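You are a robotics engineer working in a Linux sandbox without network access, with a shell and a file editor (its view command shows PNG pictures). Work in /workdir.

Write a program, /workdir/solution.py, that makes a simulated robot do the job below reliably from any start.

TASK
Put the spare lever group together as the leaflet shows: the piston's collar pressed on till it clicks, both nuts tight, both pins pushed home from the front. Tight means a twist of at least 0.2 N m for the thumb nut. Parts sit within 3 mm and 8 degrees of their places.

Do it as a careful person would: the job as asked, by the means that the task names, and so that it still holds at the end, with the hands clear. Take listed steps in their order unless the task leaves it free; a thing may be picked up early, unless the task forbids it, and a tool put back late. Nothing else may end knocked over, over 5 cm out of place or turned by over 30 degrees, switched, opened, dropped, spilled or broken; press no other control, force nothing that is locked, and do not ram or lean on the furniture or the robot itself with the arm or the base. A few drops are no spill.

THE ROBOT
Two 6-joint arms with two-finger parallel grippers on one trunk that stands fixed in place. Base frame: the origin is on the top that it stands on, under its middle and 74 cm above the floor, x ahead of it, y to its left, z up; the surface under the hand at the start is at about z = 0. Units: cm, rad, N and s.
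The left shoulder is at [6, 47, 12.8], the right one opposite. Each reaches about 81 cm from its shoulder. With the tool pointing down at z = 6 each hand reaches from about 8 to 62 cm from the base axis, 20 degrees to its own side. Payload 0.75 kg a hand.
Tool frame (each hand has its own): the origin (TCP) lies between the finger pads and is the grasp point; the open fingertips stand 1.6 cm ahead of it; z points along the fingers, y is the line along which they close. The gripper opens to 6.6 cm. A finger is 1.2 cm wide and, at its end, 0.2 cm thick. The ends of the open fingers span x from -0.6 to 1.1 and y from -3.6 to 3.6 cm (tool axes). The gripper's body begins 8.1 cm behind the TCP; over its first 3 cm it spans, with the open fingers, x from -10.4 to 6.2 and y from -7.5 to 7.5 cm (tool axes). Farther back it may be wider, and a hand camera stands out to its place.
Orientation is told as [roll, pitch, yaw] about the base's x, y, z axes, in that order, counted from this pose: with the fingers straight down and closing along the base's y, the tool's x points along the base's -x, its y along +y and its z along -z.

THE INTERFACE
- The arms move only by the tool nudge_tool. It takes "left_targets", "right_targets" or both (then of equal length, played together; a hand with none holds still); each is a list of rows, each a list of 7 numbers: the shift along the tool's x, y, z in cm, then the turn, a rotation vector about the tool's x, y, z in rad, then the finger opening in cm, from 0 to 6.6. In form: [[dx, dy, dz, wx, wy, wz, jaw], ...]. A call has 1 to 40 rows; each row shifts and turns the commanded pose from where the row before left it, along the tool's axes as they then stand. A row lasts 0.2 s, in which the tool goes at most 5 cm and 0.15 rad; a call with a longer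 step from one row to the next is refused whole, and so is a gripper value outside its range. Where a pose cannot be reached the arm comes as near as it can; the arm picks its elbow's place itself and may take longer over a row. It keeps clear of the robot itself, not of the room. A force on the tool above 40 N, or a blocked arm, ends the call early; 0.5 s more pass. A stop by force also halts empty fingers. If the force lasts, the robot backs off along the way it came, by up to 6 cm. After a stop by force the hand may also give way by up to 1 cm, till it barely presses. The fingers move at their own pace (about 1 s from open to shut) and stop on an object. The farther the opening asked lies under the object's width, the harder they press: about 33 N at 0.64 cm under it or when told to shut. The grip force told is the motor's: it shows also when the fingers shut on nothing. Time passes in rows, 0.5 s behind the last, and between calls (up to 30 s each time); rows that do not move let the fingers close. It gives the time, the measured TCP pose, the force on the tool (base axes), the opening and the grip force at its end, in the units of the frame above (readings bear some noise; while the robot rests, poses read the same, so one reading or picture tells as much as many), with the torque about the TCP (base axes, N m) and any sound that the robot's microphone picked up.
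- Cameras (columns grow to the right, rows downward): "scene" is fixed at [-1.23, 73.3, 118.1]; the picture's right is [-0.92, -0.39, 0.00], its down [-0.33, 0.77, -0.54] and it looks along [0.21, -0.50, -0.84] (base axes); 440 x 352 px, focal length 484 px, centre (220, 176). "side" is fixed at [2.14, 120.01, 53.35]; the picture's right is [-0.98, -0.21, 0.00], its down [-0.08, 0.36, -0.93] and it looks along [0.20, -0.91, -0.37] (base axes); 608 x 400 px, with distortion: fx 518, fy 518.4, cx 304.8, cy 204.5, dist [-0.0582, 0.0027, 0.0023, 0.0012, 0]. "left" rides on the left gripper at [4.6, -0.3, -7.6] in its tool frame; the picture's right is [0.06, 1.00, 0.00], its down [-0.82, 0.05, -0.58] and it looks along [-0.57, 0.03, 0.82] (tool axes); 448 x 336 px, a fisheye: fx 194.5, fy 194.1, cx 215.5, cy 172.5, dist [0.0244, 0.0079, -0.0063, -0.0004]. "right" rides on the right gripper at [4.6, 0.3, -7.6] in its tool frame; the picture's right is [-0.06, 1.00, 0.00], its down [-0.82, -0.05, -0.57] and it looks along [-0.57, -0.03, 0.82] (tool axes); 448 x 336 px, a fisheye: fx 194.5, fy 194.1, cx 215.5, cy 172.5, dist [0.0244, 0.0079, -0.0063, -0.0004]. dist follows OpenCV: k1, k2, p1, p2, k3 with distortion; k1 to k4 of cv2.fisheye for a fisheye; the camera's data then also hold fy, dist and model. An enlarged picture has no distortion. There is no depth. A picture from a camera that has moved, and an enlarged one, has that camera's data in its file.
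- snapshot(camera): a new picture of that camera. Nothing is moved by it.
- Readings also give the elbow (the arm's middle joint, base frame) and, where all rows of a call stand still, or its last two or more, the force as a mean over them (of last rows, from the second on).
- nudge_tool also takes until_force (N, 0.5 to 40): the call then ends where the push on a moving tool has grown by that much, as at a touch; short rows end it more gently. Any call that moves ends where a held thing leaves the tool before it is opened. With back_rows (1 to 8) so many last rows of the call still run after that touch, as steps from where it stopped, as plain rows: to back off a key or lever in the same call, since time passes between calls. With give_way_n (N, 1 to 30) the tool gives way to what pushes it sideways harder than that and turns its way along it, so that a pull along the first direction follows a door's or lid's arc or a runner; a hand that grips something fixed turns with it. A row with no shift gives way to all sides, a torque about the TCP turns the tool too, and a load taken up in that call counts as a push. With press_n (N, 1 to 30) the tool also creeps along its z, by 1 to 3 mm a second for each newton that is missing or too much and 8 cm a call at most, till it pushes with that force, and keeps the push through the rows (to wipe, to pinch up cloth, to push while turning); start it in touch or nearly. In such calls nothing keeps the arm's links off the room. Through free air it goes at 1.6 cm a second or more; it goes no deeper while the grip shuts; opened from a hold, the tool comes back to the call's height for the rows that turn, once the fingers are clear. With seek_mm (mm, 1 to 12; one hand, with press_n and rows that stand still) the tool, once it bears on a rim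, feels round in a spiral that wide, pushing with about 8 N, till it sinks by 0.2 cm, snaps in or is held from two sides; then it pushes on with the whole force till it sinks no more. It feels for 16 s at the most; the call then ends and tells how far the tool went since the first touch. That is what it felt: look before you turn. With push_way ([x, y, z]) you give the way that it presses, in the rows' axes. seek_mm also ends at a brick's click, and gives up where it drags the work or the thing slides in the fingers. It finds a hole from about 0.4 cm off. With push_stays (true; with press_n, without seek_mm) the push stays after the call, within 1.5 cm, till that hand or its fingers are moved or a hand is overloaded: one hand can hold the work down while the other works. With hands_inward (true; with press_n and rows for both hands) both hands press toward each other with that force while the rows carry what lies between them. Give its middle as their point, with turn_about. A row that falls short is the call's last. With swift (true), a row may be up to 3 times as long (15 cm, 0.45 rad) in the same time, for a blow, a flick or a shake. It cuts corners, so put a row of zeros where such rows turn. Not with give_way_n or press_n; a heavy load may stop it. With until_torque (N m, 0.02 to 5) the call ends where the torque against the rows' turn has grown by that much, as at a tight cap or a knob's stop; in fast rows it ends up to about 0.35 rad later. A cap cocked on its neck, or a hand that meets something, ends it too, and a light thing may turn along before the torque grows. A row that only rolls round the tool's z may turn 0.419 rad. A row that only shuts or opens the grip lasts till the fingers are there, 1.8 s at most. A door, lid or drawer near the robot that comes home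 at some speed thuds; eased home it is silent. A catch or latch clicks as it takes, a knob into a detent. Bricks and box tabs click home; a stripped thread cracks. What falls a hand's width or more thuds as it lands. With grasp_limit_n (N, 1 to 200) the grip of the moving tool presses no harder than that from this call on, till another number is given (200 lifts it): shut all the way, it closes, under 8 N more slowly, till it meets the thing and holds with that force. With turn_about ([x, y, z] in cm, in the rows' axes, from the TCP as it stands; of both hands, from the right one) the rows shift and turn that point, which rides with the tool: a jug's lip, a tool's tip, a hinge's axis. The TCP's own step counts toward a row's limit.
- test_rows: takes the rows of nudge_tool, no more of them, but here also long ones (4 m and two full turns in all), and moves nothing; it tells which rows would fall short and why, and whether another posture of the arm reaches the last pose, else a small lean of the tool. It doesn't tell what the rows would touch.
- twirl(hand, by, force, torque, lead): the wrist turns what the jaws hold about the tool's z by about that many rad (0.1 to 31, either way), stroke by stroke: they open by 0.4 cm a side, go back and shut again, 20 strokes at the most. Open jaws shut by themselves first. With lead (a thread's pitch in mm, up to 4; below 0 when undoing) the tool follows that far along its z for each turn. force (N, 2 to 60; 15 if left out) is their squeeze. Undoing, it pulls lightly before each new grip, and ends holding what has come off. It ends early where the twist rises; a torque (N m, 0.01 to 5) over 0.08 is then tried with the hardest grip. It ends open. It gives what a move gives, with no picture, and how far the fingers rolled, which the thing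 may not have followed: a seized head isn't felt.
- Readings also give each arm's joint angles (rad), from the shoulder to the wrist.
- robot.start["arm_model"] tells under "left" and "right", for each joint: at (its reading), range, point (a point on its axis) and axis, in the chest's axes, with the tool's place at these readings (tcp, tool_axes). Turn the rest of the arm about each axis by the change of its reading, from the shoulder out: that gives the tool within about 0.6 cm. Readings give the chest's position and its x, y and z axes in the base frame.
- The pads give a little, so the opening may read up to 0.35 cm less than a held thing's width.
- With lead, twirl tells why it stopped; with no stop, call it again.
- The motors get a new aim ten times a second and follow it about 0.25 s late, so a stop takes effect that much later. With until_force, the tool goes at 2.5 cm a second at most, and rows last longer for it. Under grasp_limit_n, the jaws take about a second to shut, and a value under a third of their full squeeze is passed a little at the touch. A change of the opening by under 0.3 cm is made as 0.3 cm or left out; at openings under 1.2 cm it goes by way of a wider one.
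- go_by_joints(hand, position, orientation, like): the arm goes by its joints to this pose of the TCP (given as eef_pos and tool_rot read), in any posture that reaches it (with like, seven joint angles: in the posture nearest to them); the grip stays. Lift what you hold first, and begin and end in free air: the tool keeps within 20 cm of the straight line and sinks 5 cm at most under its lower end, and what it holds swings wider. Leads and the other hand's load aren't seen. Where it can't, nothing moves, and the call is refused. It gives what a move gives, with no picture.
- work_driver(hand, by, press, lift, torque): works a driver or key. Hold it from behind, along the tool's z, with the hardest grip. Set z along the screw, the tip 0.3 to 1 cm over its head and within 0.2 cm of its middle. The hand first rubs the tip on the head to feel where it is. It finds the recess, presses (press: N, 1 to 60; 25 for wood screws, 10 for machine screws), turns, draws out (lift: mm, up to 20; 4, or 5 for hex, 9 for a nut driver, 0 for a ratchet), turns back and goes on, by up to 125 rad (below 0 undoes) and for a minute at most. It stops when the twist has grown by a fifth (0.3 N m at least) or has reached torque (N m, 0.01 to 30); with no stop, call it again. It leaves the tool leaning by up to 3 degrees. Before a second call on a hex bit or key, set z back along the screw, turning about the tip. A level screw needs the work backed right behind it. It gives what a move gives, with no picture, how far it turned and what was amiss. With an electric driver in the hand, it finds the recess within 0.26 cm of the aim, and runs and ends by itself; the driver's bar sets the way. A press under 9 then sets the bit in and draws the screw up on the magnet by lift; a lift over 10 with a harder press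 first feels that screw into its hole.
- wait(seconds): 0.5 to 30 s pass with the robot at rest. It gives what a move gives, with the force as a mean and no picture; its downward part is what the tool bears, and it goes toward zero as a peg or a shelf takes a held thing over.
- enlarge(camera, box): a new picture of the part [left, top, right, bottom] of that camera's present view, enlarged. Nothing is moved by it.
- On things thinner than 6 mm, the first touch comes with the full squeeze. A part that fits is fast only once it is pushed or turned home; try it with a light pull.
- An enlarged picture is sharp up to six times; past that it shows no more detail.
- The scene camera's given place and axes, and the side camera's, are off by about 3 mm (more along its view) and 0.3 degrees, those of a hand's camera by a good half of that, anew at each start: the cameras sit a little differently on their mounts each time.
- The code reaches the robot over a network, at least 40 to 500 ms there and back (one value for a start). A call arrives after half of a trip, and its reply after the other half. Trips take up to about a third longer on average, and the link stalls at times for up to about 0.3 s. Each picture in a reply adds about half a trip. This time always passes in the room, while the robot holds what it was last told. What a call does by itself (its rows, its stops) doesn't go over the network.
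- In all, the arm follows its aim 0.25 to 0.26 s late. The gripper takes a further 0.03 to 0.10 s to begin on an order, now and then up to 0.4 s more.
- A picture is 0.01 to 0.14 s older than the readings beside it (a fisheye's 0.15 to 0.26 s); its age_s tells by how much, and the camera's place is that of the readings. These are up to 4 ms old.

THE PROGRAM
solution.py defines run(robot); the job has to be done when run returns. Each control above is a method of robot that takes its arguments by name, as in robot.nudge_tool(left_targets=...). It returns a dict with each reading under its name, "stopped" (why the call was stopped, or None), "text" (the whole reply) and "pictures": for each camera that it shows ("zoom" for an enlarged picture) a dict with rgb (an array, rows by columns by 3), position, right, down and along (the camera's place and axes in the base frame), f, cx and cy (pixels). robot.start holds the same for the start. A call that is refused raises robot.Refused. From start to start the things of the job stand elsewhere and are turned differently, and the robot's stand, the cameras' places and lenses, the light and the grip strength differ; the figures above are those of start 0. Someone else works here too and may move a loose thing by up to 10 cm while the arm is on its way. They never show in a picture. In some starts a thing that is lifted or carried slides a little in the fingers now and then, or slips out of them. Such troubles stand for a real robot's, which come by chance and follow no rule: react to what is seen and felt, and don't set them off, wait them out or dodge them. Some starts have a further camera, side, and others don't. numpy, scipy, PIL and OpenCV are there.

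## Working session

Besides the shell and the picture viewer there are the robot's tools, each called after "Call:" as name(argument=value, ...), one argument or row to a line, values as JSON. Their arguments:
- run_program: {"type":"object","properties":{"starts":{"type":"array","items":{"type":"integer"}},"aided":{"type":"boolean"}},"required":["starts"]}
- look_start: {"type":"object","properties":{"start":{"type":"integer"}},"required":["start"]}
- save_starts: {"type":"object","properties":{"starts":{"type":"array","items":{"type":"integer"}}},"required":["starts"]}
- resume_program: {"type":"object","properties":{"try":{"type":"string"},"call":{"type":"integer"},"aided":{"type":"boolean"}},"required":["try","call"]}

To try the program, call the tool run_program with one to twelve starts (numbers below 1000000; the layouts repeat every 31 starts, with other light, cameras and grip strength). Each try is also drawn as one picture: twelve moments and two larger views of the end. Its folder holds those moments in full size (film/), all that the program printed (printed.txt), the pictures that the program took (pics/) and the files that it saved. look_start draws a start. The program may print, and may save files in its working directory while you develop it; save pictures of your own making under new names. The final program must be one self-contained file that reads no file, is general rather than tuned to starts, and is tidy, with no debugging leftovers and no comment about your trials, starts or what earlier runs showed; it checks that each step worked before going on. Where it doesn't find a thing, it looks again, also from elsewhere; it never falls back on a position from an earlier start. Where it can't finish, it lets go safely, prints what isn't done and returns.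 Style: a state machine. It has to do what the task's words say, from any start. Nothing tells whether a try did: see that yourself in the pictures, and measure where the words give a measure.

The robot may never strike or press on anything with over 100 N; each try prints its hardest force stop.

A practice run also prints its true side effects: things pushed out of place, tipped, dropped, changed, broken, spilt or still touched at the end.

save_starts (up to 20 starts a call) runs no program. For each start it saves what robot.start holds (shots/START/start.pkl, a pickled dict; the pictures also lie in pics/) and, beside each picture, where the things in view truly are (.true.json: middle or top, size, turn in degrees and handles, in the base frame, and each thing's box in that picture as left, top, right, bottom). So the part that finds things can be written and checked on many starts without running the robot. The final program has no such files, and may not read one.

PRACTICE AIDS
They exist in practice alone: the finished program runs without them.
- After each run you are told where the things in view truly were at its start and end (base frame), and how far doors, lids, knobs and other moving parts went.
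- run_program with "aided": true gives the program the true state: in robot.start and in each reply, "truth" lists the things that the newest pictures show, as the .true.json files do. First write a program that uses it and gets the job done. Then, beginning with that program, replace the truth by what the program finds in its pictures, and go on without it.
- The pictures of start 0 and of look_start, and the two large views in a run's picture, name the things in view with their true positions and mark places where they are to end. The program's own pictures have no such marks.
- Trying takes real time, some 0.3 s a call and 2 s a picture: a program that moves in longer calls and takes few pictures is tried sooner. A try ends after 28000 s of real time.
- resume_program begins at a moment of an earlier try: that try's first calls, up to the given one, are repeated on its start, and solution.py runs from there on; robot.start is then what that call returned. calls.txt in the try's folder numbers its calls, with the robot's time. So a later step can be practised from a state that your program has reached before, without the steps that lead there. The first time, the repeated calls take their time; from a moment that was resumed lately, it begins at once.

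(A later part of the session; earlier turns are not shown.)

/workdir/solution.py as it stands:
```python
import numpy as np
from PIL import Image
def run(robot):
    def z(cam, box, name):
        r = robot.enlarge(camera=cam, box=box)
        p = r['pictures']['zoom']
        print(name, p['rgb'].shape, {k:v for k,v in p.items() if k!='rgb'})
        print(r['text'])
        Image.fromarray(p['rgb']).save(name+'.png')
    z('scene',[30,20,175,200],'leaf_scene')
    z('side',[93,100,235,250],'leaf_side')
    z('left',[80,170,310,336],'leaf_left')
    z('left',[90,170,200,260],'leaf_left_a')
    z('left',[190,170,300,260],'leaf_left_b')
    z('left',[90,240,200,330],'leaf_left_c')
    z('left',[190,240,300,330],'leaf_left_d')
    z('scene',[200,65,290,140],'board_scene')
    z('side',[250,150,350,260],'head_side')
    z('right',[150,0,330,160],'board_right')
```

View /tmp/scenes0.png

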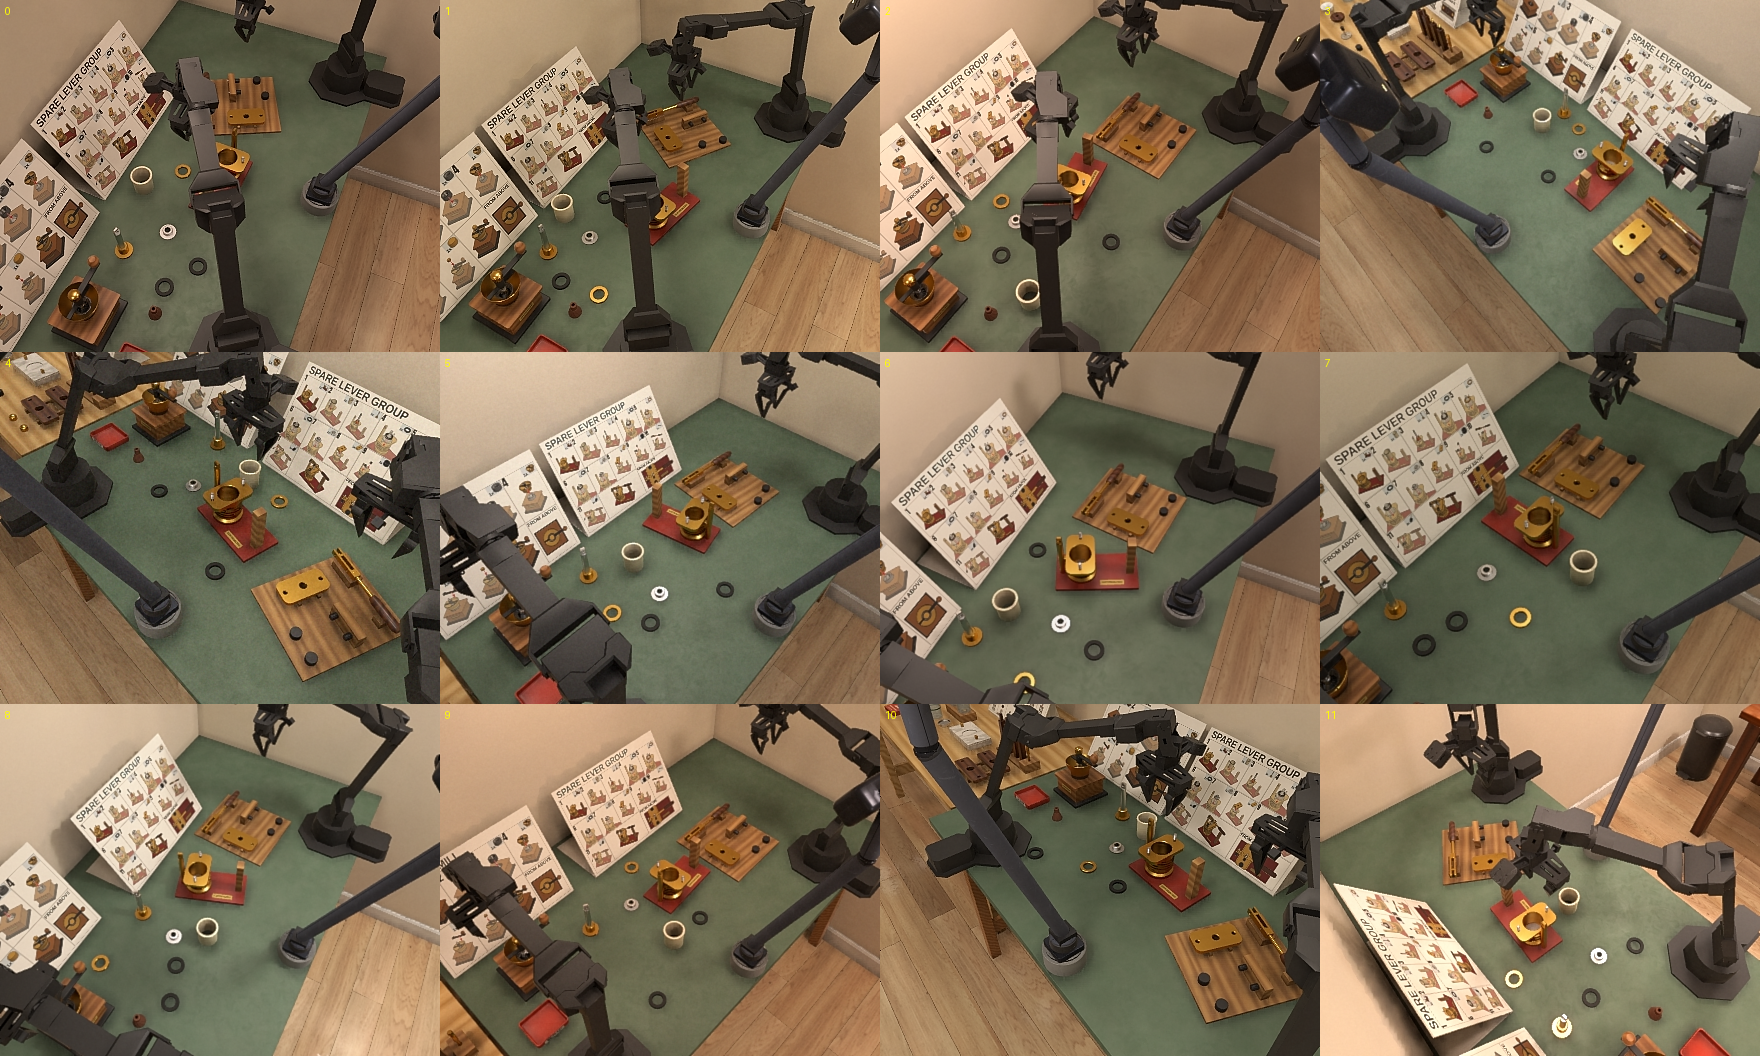

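View /tmp/scenes1.png

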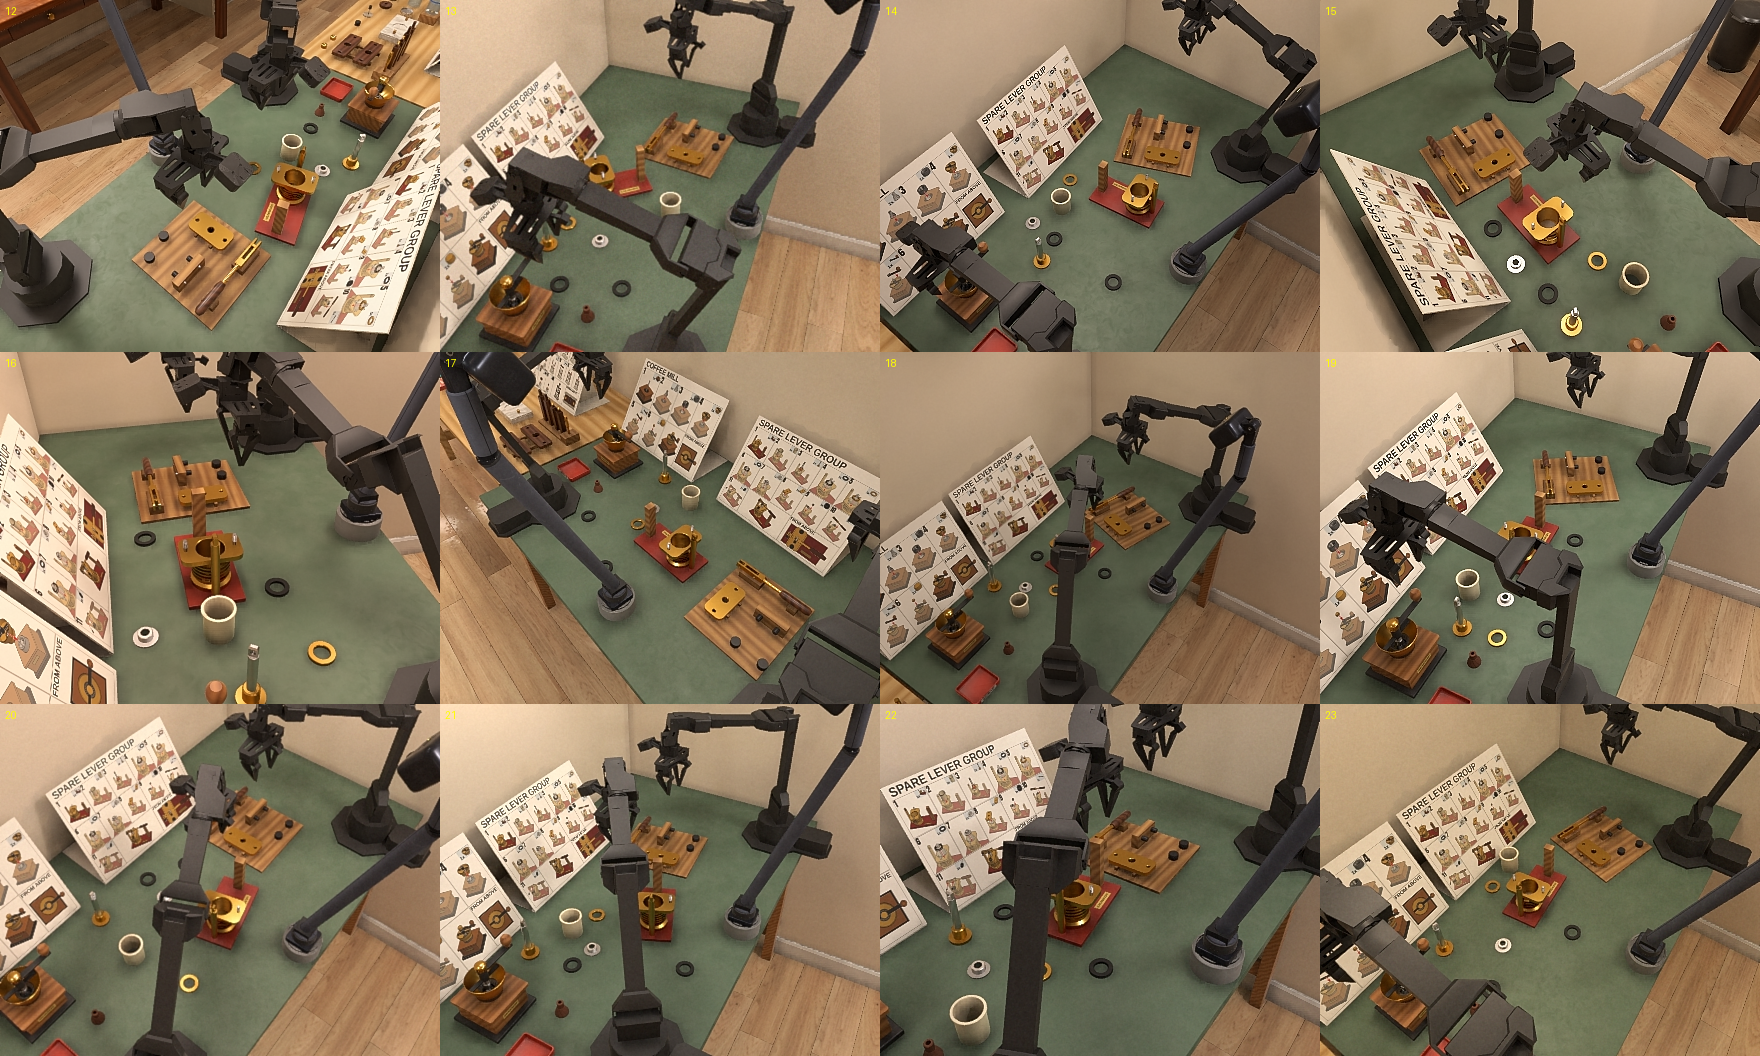

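View /tmp/scenes2.png

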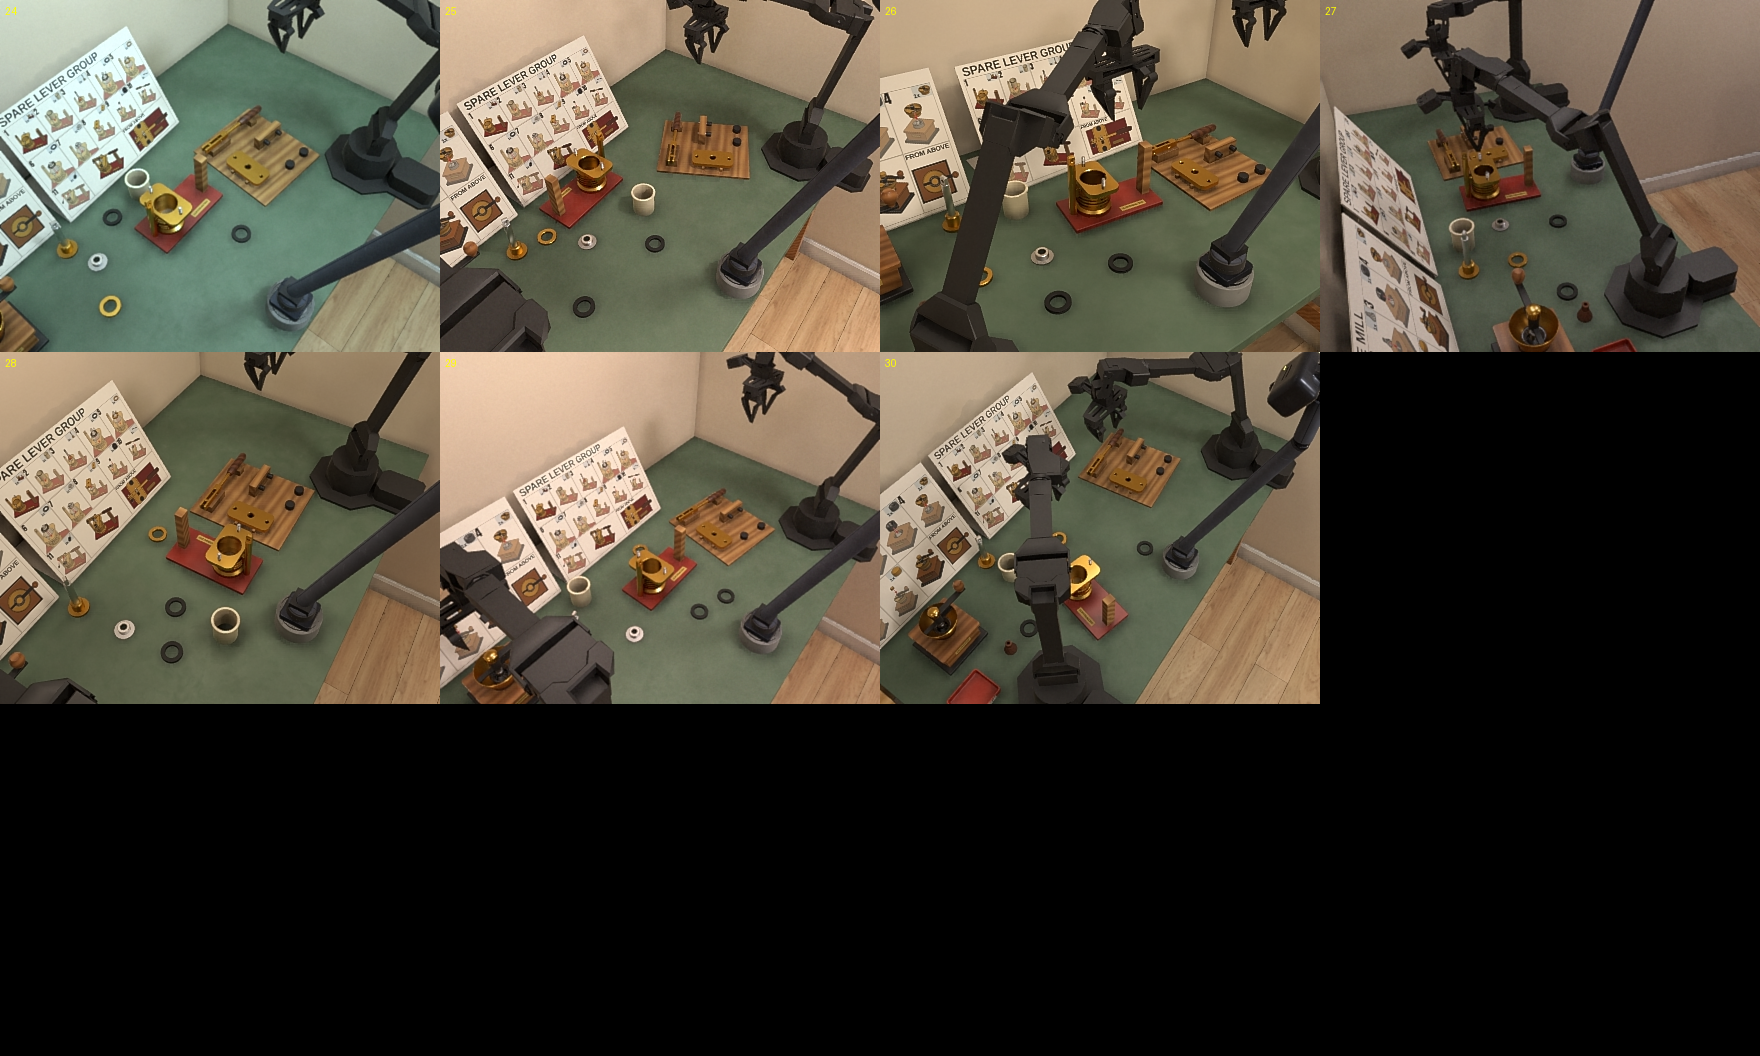

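```bash
mkdir -p /workdir/dev; cd /workdir; cat > dev/base0.py <<'EOF'
import numpy as np, time, pickle, math
from scipy.spatial.transform import Rotation as Rot
from PIL import Image
R0=np.diag([-1.,1.,-1.])
def rpy2R(r): return Rot.from_euler('xyz',r).as_matrix()@R0
def R2rpy(R): return Rot.from_matrix(R@R0).as_euler('xyz')
def rv(v): return Rot.from_rotvec(v).as_matrix()
def lg(R): return Rot.from_matrix(R).as_rotvec()
LOG=[]
class B:
    def __init__(s,robot):
        s.r=robot; s.last=robot.start; s.jaw={'left':6.6,'right':6.6}
    def call(s,name,tag='',**k):
        t=time.time(); r=getattr(s.r,name)(**k)
        if 'left_eef_pos' in r: s.last=r
        LOG.append((name,tag,k,{a:b for a,b in r.items()}))
        print(f'{name} {tag} real {time.time()-t:.2f} pics {list(r.get("pictures",{}))} stopped {r.get("stopped")}')
        return r
    def pose(s,h): return np.array(s.last[h+'_eef_pos']), rpy2R(s.last[h+'_tool_rot'])
    def rows(s,h,p1,R1,step=3.0,astep=0.14):
        p,R=s.pose(h)
        w=lg(R.T@R1); n=int(max(1,np.ceil(np.linalg.norm(p1-p)/step),np.ceil(np.linalg.norm(w)/astep)))
        rows=[]; 
        for i in range(n):
            Ri=R@rv(w*i/n)
            rows.append([*map(float,Ri.T@(p1-p)/n),*map(float,w/n),s.jaw[h]])
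        return rows
    def move(s,h,p1,R1,tag='',**k):
        p1=np.array(p1,float)
        r=s.call('nudge_tool',tag,**{h+'_targets':s.rows(h,p1,R1)},**k)
        p,R=s.pose(h)
        print('   err',np.round(p-p1,2),np.round(np.degrees(lg(R@R1.T)),2),'F',r[h+'_wrist_force'],'t',r['t'])
        return r
    def zoom(s,h,P,rad,tag):
        pic=s.r.start['pictures'][h]
        p0=np.array(s.r.start[h+'_eef_pos']);Rs=rpy2R(s.r.start[h+'_tool_rot'])
        Rc=np.array([pic['right'],pic['down'],pic['along']]).T
        p,R=s.pose(h)
        c=p+R@Rs.T@(pic['position']-p0); Rc=R@Rs.T@Rc
        q=Rc.T@(np.array(P)-c); d=np.linalg.norm(q)
        th=np.arccos(q[2]/d); u=q[:2]/np.linalg.norm(q[:2])*th*pic['f']+[pic['cx'],pic['cy']]
        rr=rad/d*pic['f']
        box=[int(max(0,u[0]-rr)),int(max(0,u[1]-rr)),int(min(448,u[0]+rr)),int(min(336,u[1]+rr))]
        r=s.call('enlarge',tag,camera=h,box=box)
        Image.fromarray(r['pictures']['zoom']['rgb']).save(tag+'.png')
        return r
def save(): pickle.dump(LOG,open('log.pkl','wb'))
EOF
cat dev/base0.py > solution.py; cat >> solution.py <<'EOF'
def run(robot):
    b=B(robot)
    try:
        r=b.move('left',[30,12,27],rpy2R([0,0,0]),'a'); print(r['text']); print(list(r))
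        b.move('left',[30,12,27],rpy2R([0,0,0]),'b')
        b.move('left',[30,12,27],rpy2R([0,0,0]),'c')
        r=b.call('nudge_tool','zero',left_targets=[[0,0,0,0,0,0,6.6]]); print(b.pose('left')[0])
        r=b.call('nudge_tool','zero',left_targets=[[0,0,0,0,0,0,6.6]]); print(b.pose('left')[0])
        r=b.call('wait',seconds=0.5); print(r['text'])
        r=b.call('test_rows',left_targets=[[0,-40,0,0,0,0,6.6]]); print(r)
        b.zoom('left',[35.6,10,10],8,'h1')
        b.move('left',[28,11,20],rpy2R([0,-0.5,0]),'d')
        b.zoom('left',[35.6,10,10],8,'h2')
        b.move('left',[22,11,12],rpy2R([0,-1.0,0]),'e')
        b.zoom('left',[35.6,10,10],8,'h3')
        b.zoom('left',[35.6,3,7],11,'h4')
        b.move('left',[24,20,22],rpy2R([0,-0.3,0]),'f')
        b.move('right',[33,-27,12],rpy2R([0,0,0]),'g')
        b.zoom('right',[35.5,-29,3],5,'b1')
        b.move('right',[44,-20,13],rpy2R([0,0,0]),'h')
        b.zoom('right',[44,-17,4],6,'b2')
        b.move('right',[35,-25,9],rpy2R([0.9,0,0])@rv([0,0,-1.57]),'i')
        b.zoom('right',[35.5,-26.6,3],4,'b3')
        b.zoom('right',[35.5,-20,3],10,'b4')
    finally:
        save()
EOF
```

```text
(no output)
```

Call:
run_program(
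  starts=[16],
  aided=true,
)

```text
start 16: the program ran to its end; ended at 19 s after 21 calls; force stops 0; side effects: none; picture: runs/004_start16/film.png
truly, at the start (base frame, cm): spare group head middle [35.6, 6.4, 7.9], turned -90.0 degrees; cylinder liner middle [36.7, 22.9, 3.2], turned 1.0 degrees; piston middle [34.5, 36.6, 6.4], turned -33.0 degrees; piston seal middle [23.4, 14.6, 0.4], turned 15.0 degrees; piston seal middle [47.1, -5.9, 0.4], turned -91.0 degrees; spacer ring middle [20.8, 31.1, 0.4], turned -153.0 degrees; cylinder cover middle [32.2, -17.2, 2.3], turned -88.0 degrees; hand lever middle [43.9, -23.4, 3.9], turned -88.0 degrees; cross pin middle [35.4, -26.6, 3.4], turned -88.0 degrees; cross pin middle [35.6, -31.6, 3.4], turned -88.0 degrees; piston collar middle [49.3, 21.4, 0.8], turned -111.0 degrees; thumb nut middle [25.5, -26.5, 1.6], turned -88.0 degrees; thumb nut middle [25.7, -32.5, 1.6], turned -88.0 degrees; parts board middle [34.9, -23.7, 2.4], turned -88.0 degrees; lever group leaflet middle [64.7, 3.1, 13.3], turned -89.0 degrees
truly, at the end (base frame, cm): spare group head middle [35.6, 6.4, 7.9], turned -90.0 degrees; cylinder liner middle [36.7, 22.9, 3.2], turned 1.0 degrees; piston middle [34.5, 36.6, 6.4], turned -33.0 degrees; piston seal middle [23.4, 14.6, 0.4], turned 15.0 degrees; piston seal middle [47.1, -5.9, 0.4], turned -91.0 degrees; spacer ring middle [20.8, 31.1, 0.4], turned -153.0 degrees; cylinder cover middle [32.2, -17.2, 2.3], turned -88.0 degrees; hand lever middle [43.9, -23.4, 3.9], turned -88.0 degrees; cross pin middle [35.4, -26.6, 3.4], turned -88.0 degrees; cross pin middle [35.6, -31.6, 3.4], turned -88.0 degrees; piston collar middle [49.3, 21.4, 0.8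], turned -111.0 degrees; thumb nut middle [25.5, -26.5, 1.6], turned -88.0 degrees; thumb nut middle [25.7, -32.5, 1.6], turned -88.0 degrees; parts board middle [34.9, -23.7, 2.4], turned -88.0 degrees; mill crank middle [41.6, 49.2, 16.3], turned -90.0 degrees; worn cone burr middle [27.6, 46.4, 2.0], turned -90.0 degrees
'size': [4.6, 4.6, 0.8], 'yaw': -153.0, 'tilt': 0, 'foot_top_z': [0.0, 0.8]}, {'name': 'cylinder cover', 'centre': [32.2, -17.2, 2.3], 'size': [5.8, 11.6, 1.0], 'yaw': -88.0, 'tilt': 0, 'foot_top_z': [1.8, 2.8]}, {'name': 'hand lever', 'centre': [43.9, -23.4, 3.9], 'size': [22.8, 2.2, 2.2], 'yaw': -88.0, 'tilt': 0, 'foot_top_z': [2.8, 5.0]}, {'name': 'cross pin', 'centre': [35.4, -26.6, 3.4], 'size': [1.4, 1.4, 4.1], 'yaw': -88.0, 'tilt': 91, 'foot_top_z': [2.6, 4.1]}, {'name': 'cross pin', 'centre': [35.6, -31.6, 3.4], 'size': [1.4, 1.4, 4.1], 'yaw': -88.0, 'tilt': 91, 'foot_top_z': [2.6, 4.1]}, {'name': 'piston collar', 'centre': [49.3, 21.4, 0.8], 'size': [4.4, 4.4, 1.6], 'yaw': -111.0, 'tilt': 0, 'foot_top_z': [0.0, 1.6]}, {'name': 'thumb nut', 'centre': [25.5, -26.5, 1.6], 'size': [2.6, 2.6, 1.6], 'yaw': -88.0, 'tilt': 0, 'foot_top_z': [0.8, 2.4]}, {'name': 'thumb nut', 'centre': [25.7, -32.5, 1.6], 'size': [2.6, 2.6, 1.6], 'yaw': -88.0, 'tilt': 0, 'foot_top_z': [0.8, 2.4]}, {'name': 'parts board', 'centre': [34.9, -23.7, 2.4], 'size': [23.0, 26.0, 4.8], 'yaw': -88.0, 'tilt': 0, 'foot_top_z': [0.0, 4.8]}, {'name': 'mill crank', 'centre': [41.6, 49.2, 16.3], 'size': [10.6, 2.6, 3.8], 'yaw': -90.0, 'tilt': 0, 'foot_top_z': [14.4, 18.2]}, {'name': 'lever group leaflet', 'centre': [64.7, 3.1, 13.3], 'size': [42.0, 19.3, 26.5], 'yaw': -89.0, 'tilt': 0, 'foot_top_z': [0.0, 26.5]}], 'pictures': {}}
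enlarge h1 real 0.53 pics ['zoom'] stopped None
nudge_tool d real 0.62 pics [] stopped None
   err [0.11 0.   0.3 ] [-0.15  0.17  0.09] F [3.9, -9.4, 1.8] t 7.5
enlarge h2 real 0.53 pics ['zoom'] stopped None
nudge_tool e real 0.56 pics [] stopped None
   err [ 0.28 -0.03  0.98] [-2.35 -0.59 -0.23] F [0.0, -0.7, 1.7] t 9.2
enlarge h3 real 0.56 pics ['zoom'] stopped None
enlarge h4 real 0.52 pics ['zoom'] stopped None
nudge_tool f real 0.77 pics [] stopped None
   err [-0.29 -0.11 -0.95] [ 2.4  -0.71 -0.21] F [-0.2, -1.8, -4.3] t 11.6
nudge_tool g real 0.79 pics [] stopped None
   err [-0.02  0.11 -0.36] [-0.57  0.92  0.  ] F [6.0, 5.0, 0.9] t 13.2
enlarge b1 real 0.46 pics ['zoom'] stopped None
nudge_tool h real 0.60 pics [] stopped None
   err [-0.17 -0.11  0.77] [ 0.69 -0.97  0.01] F [-7.5, -4.7, -2.0] t 15.1
enlarge b2 real 0.49 pics ['zoom'] stopped None
nudge_tool i real 1.21 pics [] stopped None
   err [0.41 0.19 0.29] [-0.04 -1.21 -0.07] F [0.6, 0.9, 3.2] t 18.6
enlarge b3 real 0.61 pics ['zoom'] stopped None
enlarge b4 real 0.69 pics ['zoom'] stopped None
```

```bash
cd /workdir; cat runs/*start16/printed.txt; ls runs/*start16 runs/*start16/pics
```

```text
nudge_tool a real 0.55 pics [] stopped None
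   err [ 0.16 -0.33 -0.89] [0.8  0.69 0.11] F [5.5, -9.0, 5.2] t 1.4
t: 1.4
left_eef_pos: [30.16, 11.67, 26.11]
left_tool_rot: [0.014, 0.012, 0.002]
left_wrist_force: [5.5, -9.0, 5.2]
left_moment: [0.2, 0.09, 0.03]
left_width: 6.6
left_finger_force: 0.0
left_joint angles: [0.97, 0.272, 0.0, 1.098, 0.003, 1.792, 0.97]
left_elbow: [13.79, 35.59, 40.09]
right_eef_pos: [35.07, -22.77, 24.26]
right_tool_rot: [-0.005, 0.009, 0.002]
right_wrist_force: [-0.9, -1.5, -1.0]
right_moment: [0.02, -0.11, -0.03]
right_width: 6.6
right_finger_force: 0.0
right_joint angles: [0.693, 0.073, 0.0, 1.433, 0.003, 1.646, 0.691]
right_elbow: [12.29, -41.79, 42.3]
left joints allow a turn about the tool's z of: [4.014, -2.094]
chest position: [0.02, -0.02, 12.81]
chest axes: [[1.0, 0.0, 0.0], [0.0, 1.0, 0.0], [0.0, 0.0, 1.0]]
['stopped', 'text', 't', 'left_eef_pos', 'left_tool_rot', 'left_wrist_force', 'left_moment', 'left_width', 'left_finger_force', 'left_joint angles', 'left_elbow', 'right_eef_pos', 'right_tool_rot', 'right_wrist_force', 'right_moment', 'right_width', 'right_finger_force', 'right_joint angles', 'right_elbow', "left joints allow a turn about the tool's z of", 'chest position', 'chest axes', 'truth', 'pictures']
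nudge_tool b real 0.32 pics [] stopped None
   err [ 0.03  0.01 -0.21] [0. 0. 0.] F [4.3, -6.9, 1.3] t 2.2
nudge_tool c real 0.32 pics [] stopped None
   err [-0.04  0.16  0.  ] [ 0.23  0.11 -0.  ] F [-0.3, 1.3, -4.2] t 3.0
nudge_tool zero real 0.31 pics [] stopped None
[29.96 12.16 27.04]
nudge_tool zero real 0.31 pics [] stopped None
[29.96 12.15 27.08]
wait  real 0.43 pics [] stopped None
t: 5.7
left_eef_pos: [29.96, 12.16, 27.13]
left_tool_rot: [0.002, 0.002, 0.0]
left_wrist_force: [0.4, 0.1, -3.0]
left_mean force: [0.29, -0.66, -3.77]
left_moment: [-0.18, -0.04, -0.01]
left_width: 6.6
left_finger_force: 0.1
left_joint angles: [0.969, 0.244, 0.0, 1.103, 0.0, 1.796, 0.969]
left_elbow: [13.39, 36.2, 40.5]
right_eef_pos: [35.09, -22.78, 24.28]
right_tool_rot: [-0.005, 0.009, 0.002]
right_wrist_force: [-0.7, -1.2, -1.2]
right_mean force: [-0.84, -0.35, -0.7]
right_moment: [0.0, -0.08, 0.0]
right_width: 6.6
right_finger_force: 0.0
right_joint angles: [0.693, 0.073, 0.0, 1.431, 0.003, 1.648, 0.691]
right_elbow: [12.29, -41.79, 42.3]
chest position: [0.02, -0.02, 12.81]
chest axes: [[1.0, 0.0, 0.0], [0.0, 1.0, 0.0], [0.0, 0.0, 1.0]]
test_rows  real 0.29 pics [] stopped None
{'stopped': None, 'text': 'left hand would fall short: row 1 (row 1: joint 5 at its end (1 is at the shoulder); short by 31.1 cm and 0.0 rad; no clear posture reaches the last pose from here)', 'left hand would fall short': 'row 1 (row 1: joint 5 at its end (1 is at the shoulder); short by 31.1 cm and 0.0 rad; no clear posture reaches the last pose from here)', 'truth': [{'name': 'spare group head', 'centre': [35.6, 6.4, 7.9], 'size': [21.2, 11.6, 15.8], 'yaw': -90.0, 'tilt': 0, 'foot_top_z': [0.0, 15.8]}, {'name': 'cylinder liner', 'centre': [36.7, 22.9, 3.2], 'size': [6.0, 6.0, 6.4], 'yaw': 1.0, 'tilt':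 0, 'foot_top_z': [0.0, 6.4]}, {'name': 'piston', 'centre': [34.5, 36.6, 6.4], 'size': [4.7, 4.7, 12.8], 'yaw': -33.0, 'tilt': 0, 'foot_top_z': [0.0, 12.8]}, {'name': 'piston seal', 'centre': [23.4, 14.6, 0.4], 'size': [4.8, 4.8, 0.8], 'yaw': 15.0, 'tilt': 0, 'foot_top_z': [0.0, 0.8]}, {'name': 'piston seal', 'centre': [47.1, -5.9, 0.4], 'size': [4.8, 4.8, 0.8], 'yaw': -91.0, 'tilt': 0, 'foot_top_z': [0.0, 0.8]}, {'name': 'spacer ring', 'centre': [20.8, 31.1, 0.4], 'size': [4.6, 4.6, 0.8], 'yaw': -153.0, 'tilt': 0, 'foot_top_z': [0.0, 0.8]}, {'name': 'cylinder cover', 'centre': [32.2, -17.2, 2.3], 'size': [5.8, 11.6, 1.0], 'yaw': -88.0, 'tilt': 0, 'foot_top_z': [1.8, 2.8]}, {'name': 'hand lever', 'centre': [43.9, -23.4, 3.9], 'size': [22.8, 2.2, 2.2], 'yaw': -88.0, 'tilt': 0, 'foot_top_z': [2.8, 5.0]}, {'name': 'cross pin', 'centre': [35.4, -26.6, 3.4], 'size': [1.4, 1.4, 4.1], 'yaw': -88.0, 'tilt': 91, 'foot_top_z': [2.6, 4.1]}, {'name': 'cross pin', 'centre': [35.6, -31.6, 3.4], 'size': [1.4, 1.4, 4.1], 'yaw': -88.0, 'tilt': 91, 'foot_top_z': [2.6, 4.1]}, {'name': 'piston collar', 'centre': [49.3, 21.4, 0.8], 'size': [4.4, 4.4, 1.6], 'yaw': -111.0, 'tilt': 0, 'foot_top_z': [0.0, 1.6]}, {'name': 'thumb nut', 'centre': [25.5, -26.5, 1.6], 'size': [2.6, 2.6, 1.6], 'yaw': -88.0, 'tilt': 0, 'foot_top_z': [0.8, 2.4]}, {'name': 'thumb nut', 'centre': [25.7, -32.5, 1.6], 'size': [2.6, 2.6, 1.6], 'yaw': -88.0, 'tilt': 0, 'foot_top_z': [0.8, 2.4]}, {'name': 'parts board', 'centre': [34.9, -23.7, 2.4], 'size': [23.0, 26.0, 4.8], 'yaw': -88.0, 'tilt': 0, 'foot_top_z': [0.0, 4.8]}, {'name': 'mill crank', 'centre': [41.6, 49.2, 16.3], 'size': [10.6, 2.6, 3.8], 'yaw': -90.0, 'tilt': 0, 'foot_top_z': [14.4, 18.2]}, {'name': 'lever group leaflet', 'centre': [64.7, 3.1, 13.3], 'size': [42.0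, 19.3, 26.5], 'yaw': -89.0, 'tilt': 0, 'foot_top_z': [0.0, 26.5]}], 'pictures': {}}
enlarge h1 real 0.53 pics ['zoom'] stopped None
nudge_tool d real 0.62 pics [] stopped None
   err [0.11 0.   0.3 ] [-0.15  0.17  0.09] F [3.9, -9.4, 1.8] t 7.5
enlarge h2 real 0.53 pics ['zoom'] stopped None
nudge_tool e real 0.56 pics [] stopped None
   err [ 0.28 -0.03  0.98] [-2.35 -0.59 -0.23] F [0.0, -0.7, 1.7] t 9.2
enlarge h3 real 0.56 pics ['zoom'] stopped None
enlarge h4 real 0.52 pics ['zoom'] stopped None
nudge_tool f real 0.77 pics [] stopped None
   err [-0.29 -0.11 -0.95] [ 2.4  -0.71 -0.21] F [-0.2, -1.8, -4.3] t 11.6
nudge_tool g real 0.79 pics [] stopped None
   err [-0.02  0.11 -0.36] [-0.57  0.92  0.  ] F [6.0, 5.0, 0.9] t 13.2
enlarge b1 real 0.46 pics ['zoom'] stopped None
nudge_tool h real 0.60 pics [] stopped None
   err [-0.17 -0.11  0.77] [ 0.69 -0.97  0.01] F [-7.5, -4.7, -2.0] t 15.1
enlarge b2 real 0.49 pics ['zoom'] stopped None
nudge_tool i real 1.21 pics [] stopped None
   err [0.41 0.19 0.29] [-0.04 -1.21 -0.07] F [0.6, 0.9, 3.2] t 18.6
enlarge b3 real 0.61 pics ['zoom'] stopped None
enlarge b4 real 0.69 pics ['zoom'] stopped None
runs/004_start16:
b1.png
b2.png
b3.png
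b4.png
calls.txt
film
film.png
h1.png
h2.png
h3.png
h4.png
log.pkl
pics
printed.txt
solution.py

runs/004_start16/pics:
000_left.json
000_left.png
000_right.json
000_right.png
000_scene.json
000_scene.png
000_side.json
000_side.png
009_zoom.json
009_zoom.png
011_zoom.json
011_zoom.png
013_zoom.json
013_zoom.png
014_zoom.json
014_zoom.png
018_zoom.json
018_zoom.png
020_zoom.json
020_zoom.png
023_zoom.json
023_zoom.png
024_zoom.json
024_zoom.png
```

```bash
cd /workdir; cat > dev/mont.py <<'EOF'
import sys
from PIL import Image, ImageDraw
def mont(files,out,cols=3,size=560,rot=False):
    ims=[Image.open(f).convert('RGB') if isinstance(f,str) else Image.fromarray(f) for f in files]
    rows=(len(ims)+cols-1)//cols
    o=Image.new('RGB',(cols*size,rows*size))
    for i,im in enumerate(ims):
        s=size/max(im.size); im=im.resize((int(im.width*s),int(im.height*s)),Image.LANCZOS)
        if rot: im=im.rotate(180)
        ImageDraw.Draw(im).text((3,3),files[i].split('/')[-1] if isinstance(files[i],str) else str(i),fill=(255,255,0))
        o.paste(im,((i%cols)*size,(i//cols)*size))
    o.save(out)
if __name__=='__main__':
    mont(sys.argv[4:],sys.argv[1],int(sys.argv[2]),abs(int(sys.argv[3])),int(sys.argv[3])<0)
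EOF
python3 dev/mont.py /tmp/m.png 4 -448 runs/004_start16/[hb][1-4].png
```

```text
(no output)
```

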